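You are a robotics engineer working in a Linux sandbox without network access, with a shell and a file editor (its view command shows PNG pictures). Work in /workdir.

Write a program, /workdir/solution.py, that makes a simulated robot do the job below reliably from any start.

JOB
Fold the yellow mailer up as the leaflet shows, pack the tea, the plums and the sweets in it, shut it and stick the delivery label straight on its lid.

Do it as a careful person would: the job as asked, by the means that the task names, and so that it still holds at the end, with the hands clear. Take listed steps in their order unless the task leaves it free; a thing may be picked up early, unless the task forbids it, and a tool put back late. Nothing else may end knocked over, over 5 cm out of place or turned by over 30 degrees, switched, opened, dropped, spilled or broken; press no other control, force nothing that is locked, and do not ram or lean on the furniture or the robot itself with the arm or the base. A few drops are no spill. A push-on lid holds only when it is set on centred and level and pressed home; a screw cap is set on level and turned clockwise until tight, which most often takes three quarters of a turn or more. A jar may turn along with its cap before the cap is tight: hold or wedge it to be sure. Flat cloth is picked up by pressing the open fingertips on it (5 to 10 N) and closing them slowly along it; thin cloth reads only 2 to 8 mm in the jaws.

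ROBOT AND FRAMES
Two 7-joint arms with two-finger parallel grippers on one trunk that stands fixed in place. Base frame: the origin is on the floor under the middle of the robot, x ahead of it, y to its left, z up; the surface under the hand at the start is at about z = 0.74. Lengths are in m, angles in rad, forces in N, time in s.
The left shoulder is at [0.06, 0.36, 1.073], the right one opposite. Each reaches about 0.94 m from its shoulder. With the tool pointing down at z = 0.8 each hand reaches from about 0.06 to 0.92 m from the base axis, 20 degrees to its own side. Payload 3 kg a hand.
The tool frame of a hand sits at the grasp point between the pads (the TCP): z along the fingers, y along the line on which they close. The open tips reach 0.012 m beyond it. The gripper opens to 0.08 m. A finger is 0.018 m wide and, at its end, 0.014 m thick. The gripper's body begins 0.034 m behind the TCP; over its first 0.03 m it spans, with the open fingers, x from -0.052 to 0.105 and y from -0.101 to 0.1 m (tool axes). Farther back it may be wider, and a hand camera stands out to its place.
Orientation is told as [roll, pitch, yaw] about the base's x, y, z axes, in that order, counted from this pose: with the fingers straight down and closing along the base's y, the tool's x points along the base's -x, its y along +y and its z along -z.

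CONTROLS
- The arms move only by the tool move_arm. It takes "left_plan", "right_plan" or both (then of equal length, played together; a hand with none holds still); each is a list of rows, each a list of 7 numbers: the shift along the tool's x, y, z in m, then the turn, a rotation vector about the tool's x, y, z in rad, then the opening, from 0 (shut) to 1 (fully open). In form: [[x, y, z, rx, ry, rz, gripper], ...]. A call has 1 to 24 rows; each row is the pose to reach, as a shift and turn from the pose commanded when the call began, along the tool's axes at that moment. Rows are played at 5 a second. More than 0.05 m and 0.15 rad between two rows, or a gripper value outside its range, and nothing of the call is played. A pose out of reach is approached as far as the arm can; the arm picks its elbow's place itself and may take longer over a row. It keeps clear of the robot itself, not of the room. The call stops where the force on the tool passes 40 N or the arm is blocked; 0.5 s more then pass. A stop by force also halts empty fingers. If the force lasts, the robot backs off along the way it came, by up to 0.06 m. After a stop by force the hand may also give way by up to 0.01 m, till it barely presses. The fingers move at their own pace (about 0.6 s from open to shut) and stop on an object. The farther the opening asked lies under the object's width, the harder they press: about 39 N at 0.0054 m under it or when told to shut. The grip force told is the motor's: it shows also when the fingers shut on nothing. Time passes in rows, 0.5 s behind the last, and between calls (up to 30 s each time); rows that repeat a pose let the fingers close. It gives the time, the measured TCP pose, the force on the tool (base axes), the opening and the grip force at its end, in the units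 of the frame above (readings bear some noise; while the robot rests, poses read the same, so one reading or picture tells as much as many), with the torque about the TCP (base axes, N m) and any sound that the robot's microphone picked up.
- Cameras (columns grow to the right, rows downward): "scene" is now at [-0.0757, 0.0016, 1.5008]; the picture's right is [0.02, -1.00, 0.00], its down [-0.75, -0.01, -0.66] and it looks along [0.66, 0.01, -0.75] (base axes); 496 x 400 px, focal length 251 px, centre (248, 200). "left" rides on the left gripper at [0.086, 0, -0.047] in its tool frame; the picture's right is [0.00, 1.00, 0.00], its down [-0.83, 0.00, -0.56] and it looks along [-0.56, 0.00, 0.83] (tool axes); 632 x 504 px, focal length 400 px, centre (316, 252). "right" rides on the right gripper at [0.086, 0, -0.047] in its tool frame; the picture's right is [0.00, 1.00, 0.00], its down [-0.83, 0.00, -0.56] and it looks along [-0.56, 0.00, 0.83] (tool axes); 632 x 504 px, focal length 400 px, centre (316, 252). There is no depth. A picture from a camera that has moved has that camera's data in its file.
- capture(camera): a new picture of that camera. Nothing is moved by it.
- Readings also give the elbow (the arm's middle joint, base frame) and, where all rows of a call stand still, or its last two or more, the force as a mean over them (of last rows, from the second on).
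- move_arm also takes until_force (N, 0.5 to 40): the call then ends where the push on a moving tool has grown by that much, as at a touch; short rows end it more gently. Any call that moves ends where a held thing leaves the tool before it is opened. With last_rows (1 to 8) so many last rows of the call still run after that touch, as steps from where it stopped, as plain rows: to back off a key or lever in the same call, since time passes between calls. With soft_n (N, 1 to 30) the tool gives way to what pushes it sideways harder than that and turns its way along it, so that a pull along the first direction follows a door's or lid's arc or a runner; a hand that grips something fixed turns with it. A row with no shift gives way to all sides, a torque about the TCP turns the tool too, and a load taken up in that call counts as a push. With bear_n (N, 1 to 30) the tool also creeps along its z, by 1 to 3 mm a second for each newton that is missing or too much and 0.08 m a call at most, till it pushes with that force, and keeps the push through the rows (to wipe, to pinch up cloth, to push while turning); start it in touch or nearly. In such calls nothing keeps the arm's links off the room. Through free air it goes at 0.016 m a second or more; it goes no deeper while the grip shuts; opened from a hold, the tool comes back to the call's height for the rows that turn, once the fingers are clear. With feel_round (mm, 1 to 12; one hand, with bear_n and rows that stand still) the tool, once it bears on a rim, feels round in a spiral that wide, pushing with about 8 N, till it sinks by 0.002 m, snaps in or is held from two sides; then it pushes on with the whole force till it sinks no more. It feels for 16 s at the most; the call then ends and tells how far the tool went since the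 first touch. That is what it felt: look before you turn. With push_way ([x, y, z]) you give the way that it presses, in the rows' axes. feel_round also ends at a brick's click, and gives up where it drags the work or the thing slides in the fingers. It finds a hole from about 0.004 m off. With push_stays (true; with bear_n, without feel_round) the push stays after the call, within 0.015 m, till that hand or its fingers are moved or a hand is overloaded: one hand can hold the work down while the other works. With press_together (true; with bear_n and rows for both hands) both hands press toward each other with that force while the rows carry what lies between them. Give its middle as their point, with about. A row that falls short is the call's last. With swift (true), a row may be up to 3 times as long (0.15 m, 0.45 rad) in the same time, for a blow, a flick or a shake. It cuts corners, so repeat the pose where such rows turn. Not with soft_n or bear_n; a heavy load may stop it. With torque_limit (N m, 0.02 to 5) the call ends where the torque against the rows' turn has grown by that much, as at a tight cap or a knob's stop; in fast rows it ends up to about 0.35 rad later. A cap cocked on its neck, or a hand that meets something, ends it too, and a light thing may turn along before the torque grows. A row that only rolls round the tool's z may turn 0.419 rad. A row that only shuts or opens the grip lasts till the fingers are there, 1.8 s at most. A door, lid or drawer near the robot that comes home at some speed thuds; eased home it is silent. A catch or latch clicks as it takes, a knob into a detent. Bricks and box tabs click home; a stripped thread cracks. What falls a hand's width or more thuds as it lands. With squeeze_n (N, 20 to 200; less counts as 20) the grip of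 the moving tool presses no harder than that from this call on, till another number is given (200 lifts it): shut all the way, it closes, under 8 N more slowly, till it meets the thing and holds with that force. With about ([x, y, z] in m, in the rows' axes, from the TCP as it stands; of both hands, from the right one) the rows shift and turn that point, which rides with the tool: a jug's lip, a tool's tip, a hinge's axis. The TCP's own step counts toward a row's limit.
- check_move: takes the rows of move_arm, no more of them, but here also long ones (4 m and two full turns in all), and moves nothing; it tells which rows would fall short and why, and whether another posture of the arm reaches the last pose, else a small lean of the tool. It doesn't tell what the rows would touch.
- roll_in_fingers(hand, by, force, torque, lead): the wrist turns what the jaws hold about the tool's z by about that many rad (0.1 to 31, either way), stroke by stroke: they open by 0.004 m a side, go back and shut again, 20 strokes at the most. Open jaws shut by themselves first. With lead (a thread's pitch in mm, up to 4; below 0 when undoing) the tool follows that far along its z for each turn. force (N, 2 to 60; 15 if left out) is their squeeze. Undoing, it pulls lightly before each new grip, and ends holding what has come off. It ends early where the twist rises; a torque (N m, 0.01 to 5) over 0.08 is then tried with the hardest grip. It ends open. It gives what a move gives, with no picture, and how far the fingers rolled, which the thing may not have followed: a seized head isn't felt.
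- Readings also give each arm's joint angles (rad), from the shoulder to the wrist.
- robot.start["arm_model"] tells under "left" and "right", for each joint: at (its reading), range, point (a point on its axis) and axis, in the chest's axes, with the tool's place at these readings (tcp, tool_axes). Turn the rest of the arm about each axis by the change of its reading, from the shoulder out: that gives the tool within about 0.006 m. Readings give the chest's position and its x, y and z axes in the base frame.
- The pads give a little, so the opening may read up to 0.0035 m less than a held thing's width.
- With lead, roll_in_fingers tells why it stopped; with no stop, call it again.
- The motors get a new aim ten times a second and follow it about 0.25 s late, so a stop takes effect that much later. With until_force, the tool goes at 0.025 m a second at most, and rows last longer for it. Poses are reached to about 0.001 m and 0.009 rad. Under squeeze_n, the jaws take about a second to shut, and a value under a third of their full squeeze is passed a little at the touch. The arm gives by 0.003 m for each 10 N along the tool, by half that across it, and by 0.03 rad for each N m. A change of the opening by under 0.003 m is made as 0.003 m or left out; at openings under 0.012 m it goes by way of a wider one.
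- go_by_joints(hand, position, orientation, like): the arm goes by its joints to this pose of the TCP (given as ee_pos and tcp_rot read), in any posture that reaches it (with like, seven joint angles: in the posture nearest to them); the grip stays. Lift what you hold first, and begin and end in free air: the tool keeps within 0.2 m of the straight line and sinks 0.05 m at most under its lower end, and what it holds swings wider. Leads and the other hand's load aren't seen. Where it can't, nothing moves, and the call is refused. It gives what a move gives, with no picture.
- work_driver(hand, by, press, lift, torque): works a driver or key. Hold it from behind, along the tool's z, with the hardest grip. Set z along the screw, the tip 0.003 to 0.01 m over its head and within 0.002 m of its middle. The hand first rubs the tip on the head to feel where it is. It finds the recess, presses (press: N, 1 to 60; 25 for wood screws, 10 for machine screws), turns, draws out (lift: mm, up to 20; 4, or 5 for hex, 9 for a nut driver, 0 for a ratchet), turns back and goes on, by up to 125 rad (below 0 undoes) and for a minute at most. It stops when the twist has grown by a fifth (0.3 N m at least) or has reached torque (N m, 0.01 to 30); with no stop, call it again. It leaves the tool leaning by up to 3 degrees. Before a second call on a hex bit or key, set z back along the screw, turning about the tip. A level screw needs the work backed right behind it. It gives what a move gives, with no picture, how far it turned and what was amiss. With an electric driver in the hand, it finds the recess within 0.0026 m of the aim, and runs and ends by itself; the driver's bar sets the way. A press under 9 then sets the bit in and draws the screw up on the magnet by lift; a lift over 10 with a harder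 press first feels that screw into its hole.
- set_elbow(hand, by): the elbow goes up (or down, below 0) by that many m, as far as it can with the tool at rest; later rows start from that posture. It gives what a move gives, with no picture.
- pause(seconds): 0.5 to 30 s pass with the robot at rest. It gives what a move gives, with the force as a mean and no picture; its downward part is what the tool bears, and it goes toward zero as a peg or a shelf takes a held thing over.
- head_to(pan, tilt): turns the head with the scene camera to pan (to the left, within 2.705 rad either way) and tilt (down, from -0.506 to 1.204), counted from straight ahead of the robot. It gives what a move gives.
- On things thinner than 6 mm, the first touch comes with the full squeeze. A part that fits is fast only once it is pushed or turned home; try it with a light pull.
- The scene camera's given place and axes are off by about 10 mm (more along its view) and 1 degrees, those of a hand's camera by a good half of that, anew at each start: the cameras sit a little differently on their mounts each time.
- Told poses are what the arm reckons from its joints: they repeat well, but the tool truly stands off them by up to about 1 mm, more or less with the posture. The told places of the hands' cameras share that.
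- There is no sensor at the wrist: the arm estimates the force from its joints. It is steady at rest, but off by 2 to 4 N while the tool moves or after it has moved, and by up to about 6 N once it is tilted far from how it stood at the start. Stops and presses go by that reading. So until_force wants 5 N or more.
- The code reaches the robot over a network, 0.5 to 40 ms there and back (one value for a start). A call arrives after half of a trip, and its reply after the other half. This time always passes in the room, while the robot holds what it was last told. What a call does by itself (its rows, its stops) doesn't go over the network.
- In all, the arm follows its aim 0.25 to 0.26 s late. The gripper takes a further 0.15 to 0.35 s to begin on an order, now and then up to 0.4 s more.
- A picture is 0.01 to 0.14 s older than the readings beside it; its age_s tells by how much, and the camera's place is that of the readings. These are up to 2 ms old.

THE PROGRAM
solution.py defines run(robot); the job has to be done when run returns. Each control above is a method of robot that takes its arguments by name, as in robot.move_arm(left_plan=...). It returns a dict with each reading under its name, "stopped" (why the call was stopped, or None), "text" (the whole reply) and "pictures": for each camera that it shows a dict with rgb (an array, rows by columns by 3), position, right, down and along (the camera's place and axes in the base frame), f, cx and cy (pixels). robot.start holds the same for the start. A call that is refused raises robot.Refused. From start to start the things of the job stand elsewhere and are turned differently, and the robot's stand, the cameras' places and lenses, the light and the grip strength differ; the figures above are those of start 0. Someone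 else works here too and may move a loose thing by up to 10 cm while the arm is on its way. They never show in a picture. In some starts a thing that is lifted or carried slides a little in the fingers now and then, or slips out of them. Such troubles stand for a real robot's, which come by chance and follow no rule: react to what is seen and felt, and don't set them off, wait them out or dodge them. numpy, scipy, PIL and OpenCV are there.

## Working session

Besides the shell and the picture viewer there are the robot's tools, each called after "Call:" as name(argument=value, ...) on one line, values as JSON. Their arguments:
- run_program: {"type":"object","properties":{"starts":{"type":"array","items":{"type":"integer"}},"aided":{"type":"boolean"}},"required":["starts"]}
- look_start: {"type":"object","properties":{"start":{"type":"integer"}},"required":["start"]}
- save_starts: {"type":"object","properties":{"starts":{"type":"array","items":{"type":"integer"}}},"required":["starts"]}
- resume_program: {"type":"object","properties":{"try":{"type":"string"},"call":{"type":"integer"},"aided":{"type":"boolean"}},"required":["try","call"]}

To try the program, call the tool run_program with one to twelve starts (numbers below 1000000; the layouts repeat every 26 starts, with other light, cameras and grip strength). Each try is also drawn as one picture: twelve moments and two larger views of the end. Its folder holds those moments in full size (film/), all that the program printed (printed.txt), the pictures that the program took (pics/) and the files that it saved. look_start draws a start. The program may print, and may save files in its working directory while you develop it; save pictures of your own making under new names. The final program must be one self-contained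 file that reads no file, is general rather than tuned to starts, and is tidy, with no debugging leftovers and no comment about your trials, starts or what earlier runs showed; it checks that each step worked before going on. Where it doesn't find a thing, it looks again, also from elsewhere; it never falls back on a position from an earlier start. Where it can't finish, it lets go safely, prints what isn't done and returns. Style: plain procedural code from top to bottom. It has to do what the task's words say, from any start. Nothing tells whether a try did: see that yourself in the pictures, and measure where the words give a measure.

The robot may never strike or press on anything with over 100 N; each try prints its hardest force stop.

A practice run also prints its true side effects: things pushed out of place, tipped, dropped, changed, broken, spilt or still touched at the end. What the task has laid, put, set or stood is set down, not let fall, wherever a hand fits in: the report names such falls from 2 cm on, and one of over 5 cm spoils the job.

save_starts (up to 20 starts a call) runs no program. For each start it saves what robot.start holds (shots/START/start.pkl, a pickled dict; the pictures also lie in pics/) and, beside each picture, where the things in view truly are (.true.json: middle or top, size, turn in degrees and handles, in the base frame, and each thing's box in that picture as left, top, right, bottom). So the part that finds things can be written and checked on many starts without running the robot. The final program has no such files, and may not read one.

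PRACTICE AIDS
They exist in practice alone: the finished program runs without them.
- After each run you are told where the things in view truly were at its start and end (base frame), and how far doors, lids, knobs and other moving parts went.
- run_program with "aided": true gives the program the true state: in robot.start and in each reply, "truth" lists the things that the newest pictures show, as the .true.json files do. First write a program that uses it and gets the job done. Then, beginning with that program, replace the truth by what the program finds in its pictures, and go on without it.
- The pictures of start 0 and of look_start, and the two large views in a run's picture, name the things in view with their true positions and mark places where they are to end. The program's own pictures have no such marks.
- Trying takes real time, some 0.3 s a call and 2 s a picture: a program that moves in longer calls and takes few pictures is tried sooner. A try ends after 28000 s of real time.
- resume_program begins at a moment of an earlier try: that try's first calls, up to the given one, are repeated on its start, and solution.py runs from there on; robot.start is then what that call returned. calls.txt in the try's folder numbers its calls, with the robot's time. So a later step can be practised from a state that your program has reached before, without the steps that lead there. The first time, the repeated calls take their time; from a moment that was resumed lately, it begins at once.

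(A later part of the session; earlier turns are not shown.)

```bash
cd /workdir && for s in 25 0; do echo "=== $s"; cut -c1-220 runs/069_start$s/log.txt | tail -75; tail -5 runs/069_start$s/printed.txt | cut -c1-200; done
```

```text
=== 25
survey [[302, 299], [320, 307], [319, 305], [256, 247], [251, 227], [292, 278], [296, 282], [320, 305], [321, 305]] [array([-4.1, 11.3, -9.8, 11.7, -5. , -0.7]), array([ -4.6,  -0.3,  -9.2,  -5.6,   5.9, -12. ]), array([
label [ 0.4556 -0.3909 -1.0965] (0.07640831172466278, 0.06044599786400795) [[54, 54]] 1.5097924
t22 edge 0.2371 mailer [ 0.3942 -0.0311  4.766 ] leaflet [ 0.8971 -0.25    0.8621  0.22  ] bare 1885
    tea at [-209.  193.   12.] tilt 0 err [-8.8 -5.1] 1.7
    plums at [-430.  181.   11.] tilt 0 err [-2.3 -3. ] 7.9
    sweets at [-333.   53.    9.] tilt 0 err [-4.7 -6. ] -2.4
   label err [ 0.6 -0.9] 0.2
t22 c19 DONE finding the things
plan 5.61 1 [ 0.3361  0.     -1.5708] [ 0.42    0.06   -1.9897]
t22 c19 DONE choosing where to work
    tea at [-209.  193.   12.] tilt 0 err [ 0.1 -0.7] 0.2
t29 c24 gripped tea: M[-1,1,-0]t0 | l[1,1,1]w42.2 
    sweets at [-333.   53.    9.] tilt 0 err [ 0.  -1.5] 0.2
t50 c36 gripped sweets: M[-1,1,-0]t0 | l[0,-1,0]w39.4 
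t79 c53 LOOK3 fit0.89 at 0.331 0.004 -90 err[-0.4,-0.5,0.0] rock=0-0 || 
t96 c60 edge 18: M[0,3,-0]t14 back=14 Lout=2 front=6 | l[-1,-2,22]w49.0 r[1,-4,0]w80.0 
t99 c61 edge 36: M[0,11,-0]t33 back=33 | l[0,-1,22]w49.0 r[0,-4,0]w80.0 
t101 c62 edge 54: M[1,23,1]t51 back=51 | l[0,-1,22]w49.0 r[1,-1,-1]w67.3 
t127 c73 LOOK3 fit0.92 at 0.332 0.004 -90 err[-0.0,-1.0,0.2] back=19+1 rock=19+0 || back=19 front=1
t127 c73 DONE creasing the back wall
t139 c79 LOOK2 fit0.85 at 0.332 0.004 -90 err[-0.6,-2.0,0.3]  || Lout=0
t146 c82 edge 24: M[1,1,1]t0 front=20 | l[-4,-2,26]w60.1 r[0,0,-4]w79.0 
t149 c83 edge 78: M[1,2,1]t0 front=73 | l[-1,-2,25]w60.1 r[-1,-4,-3]w33.2 
t151 c84 edge 132: M[1,2,1]t0 front=126 | l[-1,-2,26]w60.1 r[-1,-2,4]w30.4 
t172 c90 LOOK2 fit0.97 at 0.334 0.003 -89 err[-0.8,-1.9,0.2] front=75+3 || front=75
t178 c93 pinched front: M[1,-0,0]t0 | l[-3,-3,29]w60.1 r[-2,0,0]w2.8 
t188 c99 LOOK2 fit0.94 at 0.419 0.061 -113 err[-0.6,-1.3,-0.6]  || 
t204 c109 LOOK2 fit0.92 at 0.418 0.061 -113 err[-0.6,-1.4,-0.3] front=75+2 || 
t204 c109 DONE raising the front wall
t212 c112 wing: M[0,0,0]t0 Rwin=3 lid=7 back=49 | l[3,-5,25]w80.0 r[-2,0,1]w69.1 
t214 c113 wing: M[0,0,0]t0 lid=9 | l[3,-4,24]w80.0 r[-2,3,2]w41.2 
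t216 c114 wing: M[0,0,0]t0 Rwin=5 | l[3,-5,25]w80.0 r[-2,1,3]w41.2 
t237 c120 LOOK2 fit0.94 at 0.418 0.061 -113 err[-0.8,-1.5,-0.4] back=73+2 lid=1-1 || Rwin=2 lid=1 back=73
t237 c120 DONE raising the back wall
t244 c123 ear 30: M[0,0,0]t0 Rbe=27 | l[3,-5,25]w80.0 r[1,3,2]w75.0 
t246 c124 ear 90: M[0,0,0]t0 Rbe=92 back=79 | l[3,-5,25]w80.0 r[0,2,1]w39.7 
   TEXT 125 right hand out of reach, approached as far as the arm can: row 5 (row 5: joint 5, 6 at its end (1 is at the shoulder); short by 0.011 m and 0.105 rad)
t248 c125 ear over: M[0,0,0]t0 Rbe=133 back=68 | l[1,-6,26]w80.0 r[-3,0,2]w39.7 
t252 c126 ear rest: M[0,0,0]t0 Rbe=67 | l[2,-5,25]w80.0 r[-2,-1,1]w50.2 
   FAILED fold_ears (1,) the right hand fell short
t254 c128 at failure: M[0,0,0]t0 | l[1,-7,26]w80.0 r[-2,-1,1]w80.0 
t264 c137 LOOK3 fit0.96 at 0.418 0.061 -113 err[-0.7,-0.9,-0.4] front=75+2 back=68+0 Rfe=-0-0 Rbe=67+0 || 
t272 c143 LOOK2 fit0.96 at 0.418 0.061 -113 err[-0.9,-1.2,-0.3]  || 
t279 c146 ear 30: M[0,0,0]t0 | l[1,-6,25]w80.0 r[0,0,2]w75.0 
t281 c147 ear 90: M[0,0,0]t0 Rbe=91 | l[0,-7,25]w80.0 r[-2,-2,2]w40.0 
   TEXT 148 right hand out of reach, approached as far as the arm can: row 4 (row 4: joint 5, 6 at its end (1 is at the shoulder); short by 0.003 m and 0.035 rad)
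t282 c148 ear over: M[0,0,0]t0 Rbe=129 back=64 | l[1,-5,24]w80.0 r[-1,-2,1]w40.0 
t287 c149 ear rest: M[0,0,0]t0 Rbe=69 | l[0,-6,24]w80.0 r[-1,1,1]w50.2 
   FAILED fold_ears (1,) the right hand fell short
t289 c151 at failure: M[0,0,0]t0 | l[1,-5,25]w80.0 r[-2,-4,0]w80.0 
   TEXT 153 right hand out of reach, approached as far as the arm can: row 2 (row 2: joint 5, 6 at its end (1 is at the shoulder); short by 0.035 m and 0.017 rad)
t300 c160 LOOK3 fit0.96 at 0.418 0.061 -113 err[-0.2,-1.1,-0.4] front=75+2 back=64+1 Rfe=-0-0 Rbe=69-0 || 
t308 c166 LOOK2 fit0.96 at 0.418 0.061 -113 err[-0.5,-1.0,-0.3]  || 
t315 c169 ear 30: M[0,0,0]t0 | l[2,-6,24]w80.0 r[-1,-1,1]w75.0 
t317 c170 ear 90: M[0,0,0]t0 Rbe=90 | l[2,-6,24]w80.0 r[-3,-1,3]w40.0 
   TEXT 171 right hand out of reach, approached as far as the arm can: row 4 (row 4: joint 5, 6 at its end (1 is at the shoulder); short by 0.003 m and 0.035 rad)
   FAILED fold_ears (1,) the right hand fell short
t318 c172 at failure: M[0,0,0]t0 Rbe=128 | l[3,-5,24]w80.0 r[0,-1,-1]w40.0 
   TEXT 173 right hand out of reach, approached as far as the arm can: row 2 (row 2: joint 5, 6 at its end (1 is at the shoulder); short by 0.011 m and 0.0 rad)
   TEXT 174 right hand out of reach, approached as far as the arm can: row 1 (row 1: joint 5, 6 at its end (1 is at the shoulder); short by 0.031 m and 0.0 rad)
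Once more, as the right hand fell short.
Once more, as the right hand fell short.
Not done: folding the ears in and all that follows it, as the right hand fell short.
=== 0
t252 c140 wing: M[0,0,0]t0 back=49 lid=7 Rwin=3 | l[0,-4,26]w79.8 r[-2,3,0]w69.3 
t254 c141 wing: M[0,0,0]t0 Rwin=4 | l[0,-4,25]w79.8 r[-1,3,-1]w41.4 
t257 c142 wing: M[0,0,0]t0 | l[0,-4,26]w79.8 r[-3,1,1]w41.4 
t277 c148 LOOK2 fit0.96 at 0.494 0.121 -90 err[0.2,-0.9,-0.0] back=74+2 lid=1-1 || back=74 lid=1 Rwin=2
t277 c148 DONE raising the back wall
t284 c151 ear 30: M[0,0,0]t0 Rbe=27 | l[-1,-4,26]w79.8 r[-1,2,0]w75.3 
t286 c152 ear 90: M[0,0,0]t0 back=80 Rbe=89 | l[-1,-4,26]w79.8 r[-1,1,0]w39.9 
t288 c153 ear over: M[0,0,0]t0 back=63 Rbe=159 | l[0,-4,26]w79.8 r[0,-2,-1]w39.9 
t292 c154 ear rest: M[0,0,0]t0 Rbe=81 | l[-1,-4,26]w79.8 r[-3,2,0]w49.8 
t299 c157 ear 30: M[0,0,0]t0 front=82 Rfe=26 | l[-1,-4,26]w79.8 r[0,-1,2]w39.9 
t300 c158 ear 90: M[0,0,0]t0 front=71 Rfe=92 | l[-1,-3,26]w79.8 r[3,1,2]w16.8 
t302 c159 ear over: M[0,0,0]t0 front=62 Rfe=160 | l[0,-3,25]w79.8 r[-1,0,1]w12.0 
t306 c160 ear rest: M[0,0,0]t0 Rfe=82 | l[0,-3,26]w79.8 r[0,0,0]w25.8 
t309 c164 LOOK2 fit0.94 at 0.494 0.121 -90 err[-0.4,-0.9,-0.1] front=63+2 back=63+1 Rfe=82-45 Rbe=81-1 || 
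t309 c164 DONE folding the ears in
t323 c173 LOOK2 fit0.94 at 0.494 0.121 -90 err[-0.1,0.0,0.0]  || 
t330 c176 ear 30: M[-1,0,0]t0 Lbe=25 | l[-1,3,-1]w75.0 r[2,-5,25]w80.1 
t332 c177 ear 90: M[-1,0,0]t0 Lbe=90 back=81 | l[-3,1,1]w40.2 r[1,-4,25]w80.1 
t334 c178 ear over: M[-1,0,0]t0 Lbe=163 back=63 | l[-2,-2,-2]w40.2 r[2,-4,25]w80.1 
t338 c179 ear rest: M[-1,0,0]t0 Lbe=82 | l[1,0,-3]w50.1 r[2,-5,26]w80.1 
t345 c182 ear 30: M[-1,1,0]t0 Lfe=26 | l[-2,-3,0]w40.2 r[2,-4,25]w80.1 
t346 c183 ear 90: M[-0,-1,0]t0 Lfe=95 | l[-3,2,1]w17.1 r[2,-2,24]w80.1 
t348 c184 ear over: M[-0,-1,0]t1 Lfe=162 | l[-3,3,-2]w12.0 r[2,-3,25]w80.1 
t352 c185 ear rest: M[-0,-1,0]t0 Lfe=82 | l[0,2,-2]w25.2 r[2,-3,25]w80.1 
t356 c189 LOOK2 fit0.94 at 0.493 0.121 -90 err[0.4,-0.1,0.5] front=63+2 back=63+0 Lfe=82-12 Lbe=82+5 || 
t356 c189 DONE folding the ears in
t361 c195 LOOK3 fit0.95 at 0.493 0.121 -90 err[0.2,-0.1,0.3]  || 
t369 c198 pinched front: M[-0,-1,0]t0 front=72 | l[-1,0,0]w2.7 
t370 c199 tipped: M[-0,-2,0]t5 front=69 Lout=3 | l[0,0,-2]w2.7 
t377 c202 under: M[-0,-1,0]t0 front=72 Rout=7 Rtop=4 Rinn=4 Lout=1 | l[-3,0,4]w2.7 r[0,1,-1]w80.1 
t380 c203 flap 44: M[-0,-1,0]t0 Rout=34 Rtop=10 Rinn=9 | l[-2,1,2]w2.7 r[0,0,1]w64.2 
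t382 c204 flap up: M[-0,-1,0]t0 Rout=56 Rtop=7 Rinn=7 | l[-3,0,3]w2.7 r[0,1,2]w15.9 
t386 c206 down: M[0,0,0]t0 Rout=30 Rtop=9 Rinn=10 | l[0,1,0]w2.7 r[-3,2,1]w2.7 
t389 c207 bent: M[-0,-1,0]t0 Rout=13 Rtop=11 Rinn=83 | l[2,1,3]w2.7 r[0,-1,2]w2.7 
   TEXT 209 right hand out of reach, approached as far as the arm can: row 4 (row 4: the arm would meet the other arm; short by 0.01 m and 0.0 rad)
   FAILED fold_side_wall (1,) the right hand fell short
t395 c210 at failure: M[-0,-1,0]t0 Rout=38 Rtop=5 Rinn=66 | l[1,1,2]w2.7 r[0,-1,0]w2.7 
t411 c221 LOOK3 fit0.93 at 0.492 0.121 -90 err[-0.3,-0.4,-0.3] front=72+2 back=63+0 Rout=32-1 Rtop=1+11 Rinn=47-11 || Rout=32 Rtop=1 Rinn=47
t420 c225 B hover: M[0,0,0]t0 | l[1,0,2]w79.8 
t428 c231 B bite: M[0,0,0]t0 front=88 back=86 lid=-1 | l[-3,-1,25]w39.3 
t434 c234 B hover: M[2,-0,-1]t0 front=76 back=74 | l[1,0,0]w80.1 
t444 c241 B bite: M[2,-0,-1]t0 front=88 Lfe=78 back=89 | l[2,1,3]w46.8 
t447 c242 B hold: M[2,-0,-1]t0 | l[-1,3,24]w45.9 
t450 c243 corner: M[2,1,-1]t0 Rout=12 | l[-1,2,21]w45.9 r[-1,2,2]w59.4 
t454 c244 outer up: M[2,1,-1]t0 Rinn=98 | l[-1,3,23]w45.9 r[1,2,1]w59.4 
t456 c245 beside: M[2,-0,-1]t0 Rtop=8 Rinn=134 | l[-1,2,23]w45.9 r[0,1,1]w59.4 
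t458 c246 level: M[2,-0,-1]t0 Rfe=90 Rout=27 Rinn=138 Rbe=90 | l[0,3,23]w45.9 r[0,-1,2]w44.7 
t460 c247 t0: M[2,-0,-1]t0 Rfe=88 Rout=16 Rinn=130 Rbe=81 | l[0,3,23]w45.9 r[0,-1,1]w39.6 
t461 c248 z30: M[2,-0,-1]t0 Rout=12 Rtop=0 Rinn=74 | l[-1,2,23]w45.9 r[0,1,2]w24.6 
t469 c253 pinch 0.0955: M[2,-0,-1]t0 Rfe=92 Rout=6 | l[-1,2,23]w45.9 r[2,0,1]w2.7 
t472 c255 out: M[2,-0,-1]t0 Rfe=82 Rinn=67 | l[-1,2,23]w45.9 r[-2,1,0]w19.8 
t478 c258 pinch 0.0959: M[2,-0,-1]t0 Rfe=91 Rinn=70 | l[-1,2,24]w45.9 r[-3,0,1]w2.7 
t481 c260 out: M[2,-0,-1]t0 Rfe=82 Rinn=66 | l[-1,2,23]w45.9 r[-2,1,0]w19.8 
t486 c263 pinch 0.0959: M[2,-0,-1]t0 Rfe=91 Rinn=68 | l[-1,2,24]w45.9 r[-2,2,0]w2.7 
t489 c265 out: M[2,-0,-1]t0 Rfe=82 Rinn=65 | l[0,2,23]w45.9 r[-2,1,1]w19.8 
t495 c268 pinch 0.0961: M[2,-0,-1]t0 Rfe=91 Rinn=69 | l[0,2,23]w45.9 r[-2,1,-2]w2.7 
t497 c270 out: M[2,-0,-1]t0 Rfe=82 Rinn=65 | l[0,2,23]w45.9 r[-3,1,0]w19.8 
t503 c273 pinch 0.0962: M[2,-0,-1]t0 Rfe=91 Rinn=68 | l[0,2,23]w45.9 r[-1,1,-1]w2.7 
t506 c275 out: M[2,-0,-1]t0 Rfe=82 Rinn=65 | l[0,2,23]w45.9 r[-1,1,1]w19.8 
t511 c278 pinch 0.0959: M[2,-0,-1]t0 Rfe=91 Rinn=67 | l[0,3,22]w45.9 r[-1,0,0]w2.7 
t514 c280 out: M[2,-0,-1]t0 Rfe=82 Rinn=65 | l[0,2,23]w45.9 r[-2,0,1]w19.8 
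t518 c282 rolled: M[2,-0,-1]t0 Rout=10 Rinn=71 Lbe=81 | l[0,3,22]w45.9 r[-2,-1,1]w23.7 
   FAILED fold_side_wall (1,) the tabs did not click home
t518 c283 at failure: M[2,-0,-1]t0 | l[0,3,22]w45.9 r[-2,-1,1]w23.7 
t532 c292 LOOK3 fit0.96 at 0.492 0.119 -91 err[0.1,-0.5,-0.3] front=76+3 back=74+1 Rout=10-2 Rtop=-0+19 Rinn=71-18 || front=76 back=74
t540 c295 pinched front: M[0,-1,0]t0 front=72 | l[0,0,0]w2.7 
t541 c296 tipped: M[0,-1,0]t5 front=69 Lout=2 | l[1,0,-3]w2.7 
t548 c299 under: M[0,-1,0]t0 front=72 Rinn=74 Lout=1 | l[-2,-1,1]w2.7 r[-3,0,0]w79.8 
t551 c300 flap 44: M[0,0,0]t0 | l[-1,-1,1]w2.7 r[-4,0,-1]w63.9 
t554 c301 flap up: M[0,0,0]t0 | l[-1,-2,2]w2.7 r[-2,0,1]w15.9 
t558 c303 down: M[0,0,0]t0 Rout=1 Rtop=-1 Rinn=62 | l[-2,-2,2]w2.7 r[-5,2,1]w0.0 
t560 c304 bent: M[0,-1,0]t0 Rout=10 Rinn=58 | l[0,-1,3]w2.7 r[0,-1,1]w0.0 
   TEXT 306 right hand out of reach, approached as far as the arm can: row 4 (row 4: the arm would meet the other arm; short by 0.005 m and 0.0 rad)
   FAILED fold_side_wall (1,) the right hand fell short
t566 c307 at failure: M[0,0,0]t0 back=72 | l[-1,-1,2]w2.7 r[1,-1,1]w0.0 
Once more, as the fingers met something beside the plums.
Once more, as the right hand fell short.
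Once more, as the tabs did not click home.
Not done: folding the side walls and all that follows it, as the right hand fell short.
```

```bash
cd /workdir && for s in 7 17 5; do echo "=== $s"; cut -c1-200 runs/069_start$s/log.txt | grep -E "plan|LOOK|FAILED|TEXT|STOP|REFUSED|click|err|label|rolled" | cut -c1-170; tail -3 runs/069_start$s/printed.txt | cut -c1-200; done
```

```text
=== 7
label [ 0.5406 -0.5048 -1.1842] (0.07362167537212372, 0.06014426797628403) [[53, 53]] 1.5454139
    tea at [-265.  107.   12.] tilt 0 err [-11.4 -10.4] -9.6
    plums at [-380.  107.   11.] tilt 0 err [-16.6 -10.7] 13.4
    sweets at [-311.  -60.    9.] tilt 0 err [-6.5 -8.3] 2.4
   label err [ 0.6 -0.8] 0.1
plan 2.73 -1 [ 0.3862 -0.06   -1.5708] [ 0.45   -0.02   -1.6755]
    tea at [-265.  107.   12.] tilt 0 err [-9.2 -8.4] -0.2
    sweets at [-311.  -60.    9.] tilt 0 err [0.5 0.9] 0.3
t86 c53 LOOK3 fit0.84 at 0.376 -0.059 -90 err[-0.6,-0.8,0.3] rock=0+0 || 
t100 c63 LOOK3 fit0.88 at 0.388 -0.059 -90 err[-0.6,-0.8,0.0] rock=0-0 || 
t145 c83 LOOK3 fit0.87 at 0.389 -0.059 -90 err[0.0,-0.3,-0.3] back=19+0 rock=19-0 || back=19 Rout=1 front=1
t156 c89 LOOK2 fit0.77 at 0.389 -0.059 -90 err[-0.8,0.6,-0.4]  || 
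t189 c100 LOOK2 fit0.95 at 0.391 -0.058 -91 err[0.1,0.3,-0.2] front=75+3 || front=75
t202 c109 LOOK2 fit0.92 at 0.450 -0.020 -96 err[-1.3,-1.2,0.2]  || 
t217 c119 LOOK2 fit0.90 at 0.450 -0.020 -96 err[-1.1,0.7,-0.0] front=75+2 || 
t248 c130 LOOK2 fit0.91 at 0.449 -0.020 -96 err[-1.1,-0.1,0.3] back=73+1 lid=1+0 || lid=1 back=73 Lwin=2
t280 c146 LOOK2 fit0.93 at 0.449 -0.020 -96 err[-0.2,0.3,0.1] front=62+3 back=62+0 Lfe=82-16 Lbe=82+5 || 
t293 c155 LOOK2 fit0.95 at 0.449 -0.020 -96 err[-0.9,-1.0,0.2]  || 
t325 c171 LOOK2 fit0.95 at 0.449 -0.020 -96 err[-0.9,-1.1,0.1] front=63+3 back=63+1 Rfe=82-45 Rbe=82+2 || 
t329 c177 LOOK3 fit0.96 at 0.449 -0.020 -96 err[-0.5,-0.6,-0.0]  || 
t379 c204 LOOK3 fit0.94 at 0.449 -0.020 -96 err[-0.4,-0.1,0.2] front=72+2 Rout=39-0 Rinn=46+1 || 
   STOP 234 stopped in row 2 (right hand): the held thing left the tool; the commanded pose is now the measured one
   STOP 236 stopped in row 5 (right hand): the held thing left the tool; the commanded pose is now the measured one
t446 c242 rolled: M[2,1,0]t0 Rinn=99 Rtop=80 | l[0,2,23]w44.9 r[-1,1,-3]w24.2 click, click
t457 c250 LOOK3 fit0.98 at 0.450 -0.021 -96 err[-0.7,-1.0,-0.3] Rout=90+0 Rtop=80+9 Rinn=99-10 || Lfe=78 Lbe=80
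t502 c272 LOOK2 fit0.95 at 0.449 -0.021 -96 err[0.1,-2.0,0.3] front=89+3 Lout=37-1 Ltop=12-12 Linn=39+14 || 
   STOP 278 stopped in row 6 (left hand): the held thing left the tool; the commanded pose is now the measured one
   STOP 281 stopped in row 3 (left hand): the held thing left the tool; the commanded pose is now the measured one
   STOP 284 stopped in row 5 (left hand): the held thing left the tool; the commanded pose is now the measured one
t535 c290 rolled: M[-1,-1,0]t0 Linn=97 Ltop=82 | l[1,-1,-3]w24.2 r[0,2,0]w2.7 click, click
t546 c299 LOOK3 fit0.99 at 0.448 -0.020 -96 err[-0.2,-0.9,0.2] Lout=90+1 Ltop=82+7 Linn=97-8 || back=89
    tea at [-361.  230.   12.] tilt 0 err [ -4.5 -11.8] 0.1
   FAILED pack_carton ('tea',) the tea was not seen
Once more, as the tea was not seen.
Not done: packing the tea and all that follows it, as the tea was not seen.
=== 17
label [ 0.4293 -0.1097 -2.1123] (0.06389039009809494, 0.06853640824556351) [[54, 34]] 1.5960143
    tea at [-360.   72.   12.] tilt 0 err [-5.4 -4. ] -6.3
    plums at [-345.  -83.   11.] tilt 0 err [-4.  -6.1] -8.3
    sweets at [-277.  186.    9.] tilt 0 err [-7.1 -7.4] -3.3
   label err [ 6.3 -5.7] -0.0
plan 7.06 1 [ 0.3377  0.18   -1.5708] [ 0.465   0.3    -1.9897]
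    tea at [-360.   72.   12.] tilt 0 err [-1.8 -2.5] -3.0
    plums at [-345.  -83.   11.] tilt 0 err [-1.2 -0.9] 0.3
    sweets at [-277.  186.    9.] tilt 0 err [-0.1 -1. ] 0.5
t103 c65 LOOK3 fit0.85 at 0.332 0.181 -90 err[-1.0,-0.3,0.1] rock=0+0 || 
t148 c85 LOOK3 fit0.91 at 0.333 0.180 -90 err[-0.8,0.4,0.3] back=19+1 rock=19+1 || back=19 Lout=1 front=1
t159 c91 LOOK2 fit0.85 at 0.332 0.180 -90 err[-0.4,-0.3,0.4]  || 
t192 c102 LOOK2 fit0.93 at 0.334 0.180 -89 err[-0.6,-1.5,0.2] front=75+3 || front=75
t210 c111 LOOK2 fit0.88 at 0.465 0.301 -114 err[-0.8,-0.4,-0.3]  || 
t224 c121 LOOK2 fit0.93 at 0.465 0.300 -114 err[-1.1,-0.7,0.1] front=75+2 || Lout=-1
t257 c132 LOOK2 fit0.96 at 0.464 0.300 -114 err[-0.7,-0.2,-0.1] back=73+1 lid=1-1 || Rwin=2 lid=1 back=73
t291 c148 LOOK2 fit0.96 at 0.464 0.301 -114 err[-0.7,-0.4,-0.4] front=62+2 back=62+0 Rfe=81+3 Rbe=82-39 || 
t304 c157 LOOK2 fit0.93 at 0.464 0.301 -114 err[-0.8,0.7,-0.5]  || 
t337 c173 LOOK2 fit0.94 at 0.464 0.303 -114 err[-1.1,-0.2,-0.4] front=62+2 back=62+1 Lfe=82-45 Lbe=83+4 || 
t342 c179 LOOK3 fit0.96 at 0.464 0.302 -114 err[-0.8,0.1,-0.3]  || 
t392 c206 LOOK3 fit0.88 at 0.465 0.303 -114 err[-0.6,0.0,0.1] front=72+2 Rout=37+2 Rinn=48-33 || 
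   STOP 233 stopped in row 6 (right hand): the held thing left the tool; the commanded pose is now the measured one
   STOP 237 stopped in row 6 (right hand): the held thing left the tool; the commanded pose is now the measured one
t460 c245 pinch 0.0956: M[1,1,0]t0 Rtop=78 Rinn=102 | l[1,2,21]w46.6 r[3,0,1]w9.4 click, click
t468 c249 rolled: M[1,1,0]t0 Rtop=76 | l[1,3,22]w46.6 r[1,0,0]w24.5 
t480 c257 LOOK3 fit0.96 at 0.466 0.302 -114 err[-1.2,-0.2,-0.1] Rout=90+1 Rtop=76+13 Rinn=103-14 || Lbe=82 Lfe=82
t525 c279 LOOK2 fit1.00 at 0.466 0.302 -114 err[-1.0,-0.5,0.0] front=88+2 Lout=40-1 Linn=45+3 || 
   STOP 285 stopped in row 6 (left hand): the held thing left the tool; the commanded pose is now the measured one
   STOP 287 stopped in row 4 (left hand): the held thing left the tool; the commanded pose is now the measured one
t557 c296 rolled: M[0,-1,0]t0 Linn=96 Ltop=83 | l[1,0,1]w24.1 r[1,0,0]w2.9 click, click
t568 c305 LOOK3 fit0.97 at 0.465 0.302 -114 err[0.2,-0.4,-0.1] Lout=90+1 Linn=96-7 || 
    tea at [-282. -116.   12.] tilt 0 err [ 1.  -1.2] 2.4
   FAILED pack_carton ('tea',) the tea was not seen
Once more, as the tea was not seen.
Not done: packing the tea and all that follows it, as the tea was not seen.
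=== 5
label [ 0.7418 -0.3332 -1.3394] (0.07380561530590057, 0.060304850339889526) [[54, 54]] 1.6245923
    tea at [-411. -116.   12.] tilt 0 err [-10.  -9.] -1.1
    plums at [-238. -145.   11.] tilt 0 err [-6.9 -4.9] 22.5
    sweets at [-298.    4.    9.] tilt 0 err [-10.4  -5.5] 5.3
   label err [ 0.8 -0.2] 0.3
plan 0.49 -1 [ 0.4866 -0.06   -1.5708] [ 0.4876 -0.06   -1.5708]
t42 c30 LOOK3 fit0.80 at 0.482 -0.076 -90 err[-0.2,0.4,0.2] rock=0-0 || 
t87 c50 LOOK3 fit0.83 at 0.484 -0.075 -90 err[0.2,-0.1,-0.1] back=19+0 rock=19+0 || back=19 front=1
t98 c56 LOOK2 fit0.69 at 0.483 -0.075 -90 err[0.0,0.9,0.1]  || Rout=1
t131 c67 LOOK2 fit0.97 at 0.488 -0.074 -91 err[-0.5,1.1,-0.3] front=72+2 || front=72
t144 c76 LOOK2 fit0.95 at 0.488 -0.059 -90 err[-0.1,-1.4,0.1]  || 
t157 c86 LOOK2 fit0.97 at 0.488 -0.059 -90 err[-0.0,0.1,0.1] front=72+2 || 
t190 c97 LOOK2 fit0.92 at 0.487 -0.059 -90 err[-0.0,0.6,0.4] back=74+2 lid=1-1 || lid=1 back=74 Lwin=2
t222 c113 LOOK2 fit0.93 at 0.488 -0.060 -90 err[-0.1,0.6,0.5] front=61+4 back=62+1 Lfe=82-45 Lbe=81+4 || 
t235 c122 LOOK2 fit0.95 at 0.488 -0.060 -90 err[-0.1,-0.3,0.2]  || 
t267 c138 LOOK2 fit0.95 at 0.488 -0.060 -90 err[-0.1,-0.5,0.3] front=61+3 back=63+1 Rfe=81-45 Rbe=82+4 || 
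t272 c144 LOOK3 fit0.94 at 0.488 -0.060 -90 err[-0.3,0.1,0.3]  || 
t321 c171 LOOK3 fit0.94 at 0.489 -0.058 -90 err[-0.5,-0.0,0.5] front=71+3 Rout=38-0 Rinn=45+5 || 
   STOP 198 stopped in row 6 (right hand): the held thing left the tool; the commanded pose is now the measured one
   STOP 201 stopped in row 3 (right hand): the held thing left the tool; the commanded pose is now the measured one
t388 c209 rolled: M[-0,-1,0]t0 Rtop=82 Rinn=97 | l[0,1,22]w45.8 r[0,0,0]w24.5 click, click
t400 c217 LOOK3 fit0.94 at 0.488 -0.058 -90 err[0.7,-0.1,0.4] Rout=90+1 Rtop=82+7 Rinn=97-8 || Lfe=80 Lbe=80
t444 c239 LOOK2 fit0.90 at 0.487 -0.059 -90 err[0.4,-1.1,0.6] front=88+3 Lout=38-1 Linn=48+3 || 
   STOP 246 stopped in row 4 (left hand): the held thing left the tool; the commanded pose is now the measured one
   STOP 250 stopped in row 5 (left hand): the held thing left the tool; the commanded pose is now the measured one
t477 c256 rolled: M[-0,-1,0]t0 Linn=96 | l[2,3,-1]w24.1 r[0,-1,0]w2.8 click, click
t487 c265 LOOK3 fit0.96 at 0.486 -0.059 -90 err[1.0,0.5,0.3] Lout=90+1 Linn=96-7 || Ltop=83
    tea at [-522.  120.   12.] tilt 0 err [ 1.9 -1.8] -2.8
   FAILED pack_carton ('tea',) the tea was not gripped
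Once more, as the tea was not gripped.
Not done: packing the tea and all that follows it, as the tea was not seen.
```

```bash
cd /workdir && cat dev/mock.py dev/arm.py dev/ik.py dev/mont.py
```

```text
# kinematic mock: catches exceptions, records poses; python3 dev/mock.py LAYOUT...
import glob,pickle,json,time,sys,os,numpy as np
os.makedirs('/tmp/mock',exist_ok=True); os.chdir('/tmp/mock')
for f in sorted(glob.glob('/workdir/dev/src/*.py')): exec(compile(open(f).read(),f,'exec'))
L=json.load(open('/workdir/dev/layouts.json'))
import inspect
log=lambda *a: VERB and print(*a)
record=lambda *a,**k: None
VERB=int(os.environ.get('V',0))
S={}; POSES=[]
class Mock:
    class Refused(Exception): pass
    def __init__(s,n):
        s.start=pickle.load(open(f'/workdir/shots/{n}/start.pkl','rb')); s.r={k:v for k,v in s.start.items() if k not in('pictures','truth')}
        world['reading']=s.r; s.pose={side:measured(side) for side in HAND}; s.t=0; s.held=0
    def reply(s,**k):
        for side,(p,R,w) in s.pose.items():
            h=HAND[side]; s.r[h+'_ee_pos']=list(p); s.r[h+'_tcp_rot']=list(Rotation.from_matrix(R@TOOL_DOWN).as_euler('xyz')); s.r[h+'_opening']=max(w,S['held'] if side<0 and S['held'] else 0.0027)
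            s.r[h+'_elbow']=[0.1,-0.36*side,1.39]
        return {**s.r,'t':s.t,'stopped':None,'text':'',**k}
    def rec(s,fast,kind='row'):
        st=[f.function for f in inspect.stack(0) if f.filename.startswith('/workdir/dev/src') and f.function not in('g','move','move_both','attempt','run','feel','set_width','<dictcomp>')]
        for q in fast: POSES.append(dict(q,stack=st,mailer=S['m'].copy(),folds=dict(S['folds']),kind=kind))
    def move_arm(s,**k):
        st=dict(s.pose); plans={side:k[h+'_plan'] for side,h in HAND.items() if h+'_plan' in k}; out=[]
        n=len(next(iter(plans.values()))); assert 1<=n<=24
        for i in range(n):
            for side,pl in plans.items():
                r=np.array(pl[i]); p=(st[side][0]+st[side][1]@r[:3],st[side][1]@turned(r[3:6]),r[6]*FULL); o=s.pose[side]
                assert np.linalg.norm(p[0]-o[0])<=0.05 and np.linalg.norm(turn_of(p[1]@o[1].T))<=0.15
                s.pose[side]=p
            out.append(dict(pose=dict(s.pose),moving=list(plans)))
        s.rec(out); s.t+=n*0.2+0.5
        seat='seat_tabs' in POSES[-1]['stack']
        touch='until_force' in k and not {'spread_cartons','pick_carton'}&set(POSES[-1]['stack'])
        return s.reply(stopped='touch' if touch else None,heard='click' if seat else '')
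    def go_by_joints(s,hand,position,orientation,like):
        side=1 if hand=='right' else -1; s.pose[side]=(np.array(position),Rotation.from_euler('xyz',orientation).as_matrix()@TOOL_DOWN,s.pose[side][2]); s.t+=3
        s.rec([dict(pose=dict(s.pose),moving=[side])],'joints'); return s.reply()
    def pause(s,seconds): s.t+=seconds; return s.reply()
    def head_to(s,**k): return s.reply()
    def check_move(s,**k): return {'text':'every row is in reach'}
    def capture(s,camera):
        S['pics']+=1
        pic=dict(s.start['pictures'][camera])
        if camera!='scene':
            p,R,_=s.pose[1 if camera=='right' else -1]
            pic.update(position=p+R@[0.086,0,-0.047],right=R@[0,1,0],down=R@unit([-0.83,0,-0.56]),along=R@unit([-0.56,0,0.83]))
        v={'camera':camera,'position':np.array(pic['position']),'f':pic['f'],'axes':np.array([pic['right'],pic['down'],pic['along']]).T,'centre':vec(pic['cx'],pic['cy'])-0.5,'value':np.zeros(pic['rgb'].shape[:2])}
        keep=world['mounts']; world['mounts']={camera:np.zeros(6)}
        g=on_plane(v,pixel_grid(v)); im=np.zeros(pic['rgb'].shape,np.uint8); im[:]=(110,85,20); l=S['l']
        im[(g[...,0]>l['edge'])&(g[...,0]<l['edge']+0.8)&(abs(g[...,1])<0.73)]=120
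        lf=l['leaf'] or [l['edge']+0.62,l['m'][1]*0.7,-90]; lab=vec(*l['label'][:2],l['label'][2]*DEG)
        things=[([placed([(x,y,z) for x in(-.21,.21) for y,z in((-0.04,0),(0.04,0.265))],vec(*lf[:2],lf[2]*DEG))],(190,190,190)),([placed(block(FEEDER,0,FEEDER_BEHIND),lab)],(35,37,42)),
                ([placed(block(LABEL,0.075),lab)],(200,200,200)),(mailer_solids({**S['folds'],**values_of(S['m'])}),(170,125,15))]
        things+=[([placed(block(CARTONS[n]),S['c'][n])],c) for n,c in(('tea',(10,90,55)),('plums',(90,20,80)),('sweets',(190,90,30)))]
        for so,c in things: im[painted(v,so)]=c
        world['mounts']=keep
        return s.reply(pictures={camera:{**pic,'rgb':im}})
def after(name,fn):
    f=globals()[name]
    def wrapped(*a,**k):
        r=f(*a,**k); fn(*a); return r
    globals()[name]=wrapped
def before(name,fn):
    f=globals()[name]
    def wrapped(*a,**k):
        fn(*a); return f(*a,**k)
    globals()[name]=wrapped
F=lambda **k: S['folds'].update(k)
before('drag_mailer',lambda g:(S.update(m=g.copy()),S.update(drags=S['drags']+1)))
after('lift_front_edge',lambda side,x,c,*a: F(back=20) if c>0 else F(front=74))
after('slide_mailer',lambda side,g:S.update(m=g.copy()))
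after('sweep_wing',lambda *a:F(back=72))
after('fold_ear',lambda side,end,r:S['folds'].update({(('back ear' if end>0 else 'front ear'),side):82,'back':63,'front':63}))
after('raise_side_wall',lambda side,f:S['folds'].update({('outer',side):38,('inner',side):46,'front':max(72,S['folds']['front'])}))
after('roll_side_wall',lambda side:S['folds'].update(dict.fromkeys(['front','back',('outer',side),('inner',side),('top',side),('front ear',side),('back ear',side)],89)))
before('pick_carton',lambda n:S.update(held=CARTONS[n][0]))
after('set_aside',lambda n,spot:(S['c'].update({n:world['cartons'][n]}),S.update(held=0,aside=S['aside']+[n])))
def packed(*p):
    if np.linalg.norm(in_mailer(p[-1][0])[:2])<0.06:
        n=[k for k in CARTONS if abs(BERTHS[k]-in_mailer(p[-1][0])[0])<0.002][0]; S['c'][n]=vec(*in_base((BERTHS[n],0,0))[:2],S['m'][2]); S['held']=0
after('carry',packed)
before('look',lambda *p:[S['folds'].update({k:92}) for k in p if k[0]=='wing'])
after('tuck_lid_in',lambda s:F(lid=91,tuck=90))
def dev_look(views,panels,values,fit):
    true={**S['folds'],**values_of(S['m'])}
    log('look',panels,round(fit,2),{nm(k):round(values[k]-true[k],3) for k in true if abs(values[k]-true[k])>(0.001 if k in('x','y') else 2)})
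    return {**values,**true}
def mock(n,last=None):
    l=L[str(n)]; POSES.clear(); P['last']=last
    S.update(l=l,m=vec(*l['m'][:2],l['m'][2]*DEG),folds=dict.fromkeys([*PANELS,'rock'],0.0),c={k:vec(*l[k][:2],l[k][2]*DEG) for k in CARTONS},held=0,pics=0,drags=0,aside=[])
    r=Mock(n); t0=time.time(); CALLS[0]=0; run(r)
    print(n,'t=%.0f calls=%d pics=%d drags=%d'%(r.t,CALLS[0],S['pics'],S['drags']),S['aside'],'hand',world['edge hand'],'E',np.round(world['edge place'][:2],2),'W',np.round(world['work place']/[1,1,DEG],2),'%.0fs'%(time.time()-t0))
    pickle.dump(POSES,open(f'/tmp/mock/poses{n}.pkl','wb'))
if __name__=='__main__':
    for a in sys.argv[1:]: mock(int(a),os.environ.get('LAST'))
import pickle,numpy as np
from scipy.spatial.transform import Rotation as Rot
AM=pickle.load(open('/workdir/shots/7/start.pkl','rb'))['arm_model']
def fk(h,q):
    m=AM[h]; R=np.eye(3); t=np.zeros(3); P=[];A=[]
    for i in range(7):
        p=R@np.array(m['point'][i])+t; a=R@np.array(m['axis'][i]); a/=np.linalg.norm(a); P.append(p); A.append(a)
        T=Rot.from_rotvec(a*(q[i]-m['at'][i])).as_matrix(); R=T@R; t=T@(t-p)+p
    o=np.array([0,0,1.073])
    return np.array(P)+o,np.array(A),R@np.array(m['tcp'])+t+o,R
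import numpy as np
from scipy.optimize import least_squares
from scipy.spatial.transform import Rotation as Rot
import sys; sys.path.insert(0,'/workdir/dev')
from arm import fk, AM
def ik(side,pose,q0=None,swivel=0.0):
    """elbow-up IK (swivel>0: elbow outward). returns q, margin to limits, err"""
    h='right' if side>0 else 'left'; m=AM[h]; T0=np.array(m['tool_axes']).T; rg=np.array(m['range'])
    def f(q):
        P,A,t,R=fk(h,q); S,E,W=P[1],P[3],P[5]
        n=np.cross([0,0,1],W-S); n/=np.linalg.norm(n)
        return np.r_[(t-pose[0])*5,Rot.from_matrix(R@T0@pose[1].T).as_rotvec(),0.05*((E-S)@n+side*swivel)]
    best=None
    for j7 in ([0,-1.8,1.8] if q0 is None else [None]):
        q=np.array([side*0.7,-0.2,0,2.3,0,1.0,j7]) if q0 is None else q0
        r=least_squares(f,np.clip(q,rg[:,0]+1e-3,rg[:,1]-1e-3),bounds=(rg[:,0],rg[:,1]),max_nfev=40)
        if best is None or r.cost<best.cost-1e-9: best=r
        if best.cost<1e-8: break
    q=best.x; mg=np.minimum(q-rg[:,0],rg[:,1]-q)
    return q,mg,np.linalg.norm(best.fun[:6]),fk(h,q)[0]
import sys,glob,os
from PIL import Image, ImageOps, ImageDraw
# usage: mont.py rundir cols scale [idx list / slice]
d=sys.argv[1]; cols=int(sys.argv[2]); sc=float(sys.argv[3])
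if not os.path.isdir(d): d=sorted(glob.glob(f'/workdir/runs/{int(d):03d}_*'))[0]
fs=[f for f in sorted(glob.glob(d+'/pics/*.png'),key=lambda f:int(os.path.basename(f).split('_')[0])) if not os.path.basename(f).startswith('000_')]
print(len(fs),'pics')
if len(sys.argv)>4:
    sel=[]
    for a in sys.argv[4:]:
        if ':' in a: sel+=fs[slice(*[int(x) if x else None for x in a.split(':')])]
        else: sel.append(fs[int(a)])
    fs=sel
if not fs: sys.exit()
w,h=int(632*sc),int(504*sc)
W=Image.new('RGB',(w*cols,h*((len(fs)+cols-1)//cols)))
for i,f in enumerate(fs):
    im=Image.open(f).convert('RGB')
    if 'scene' not in f: im=im.rotate(180)
    im=im.point(lambda v:int(255*(v/255)**0.7)).resize((w,h),Image.LANCZOS)
    ImageDraw.Draw(im).text((3,3),os.path.basename(f)[:-4],fill=(255,0,0))
    W.paste(im,((i%cols)*w,(i//cols)*h))
W.save('/workdir/m1.png')
```

```bash
cd /workdir && python3 dev/mont.py runs/069_start7 3 0.62 -6: && ls runs/069_start7/pics | tail -12
```

```text
58 pics
338_left.json
338_left.png
349_left.json
349_left.png
350_scene.json
350_scene.png
354_scene.json
354_scene.png
355_right.json
355_right.png
356_left.json
356_left.png
```

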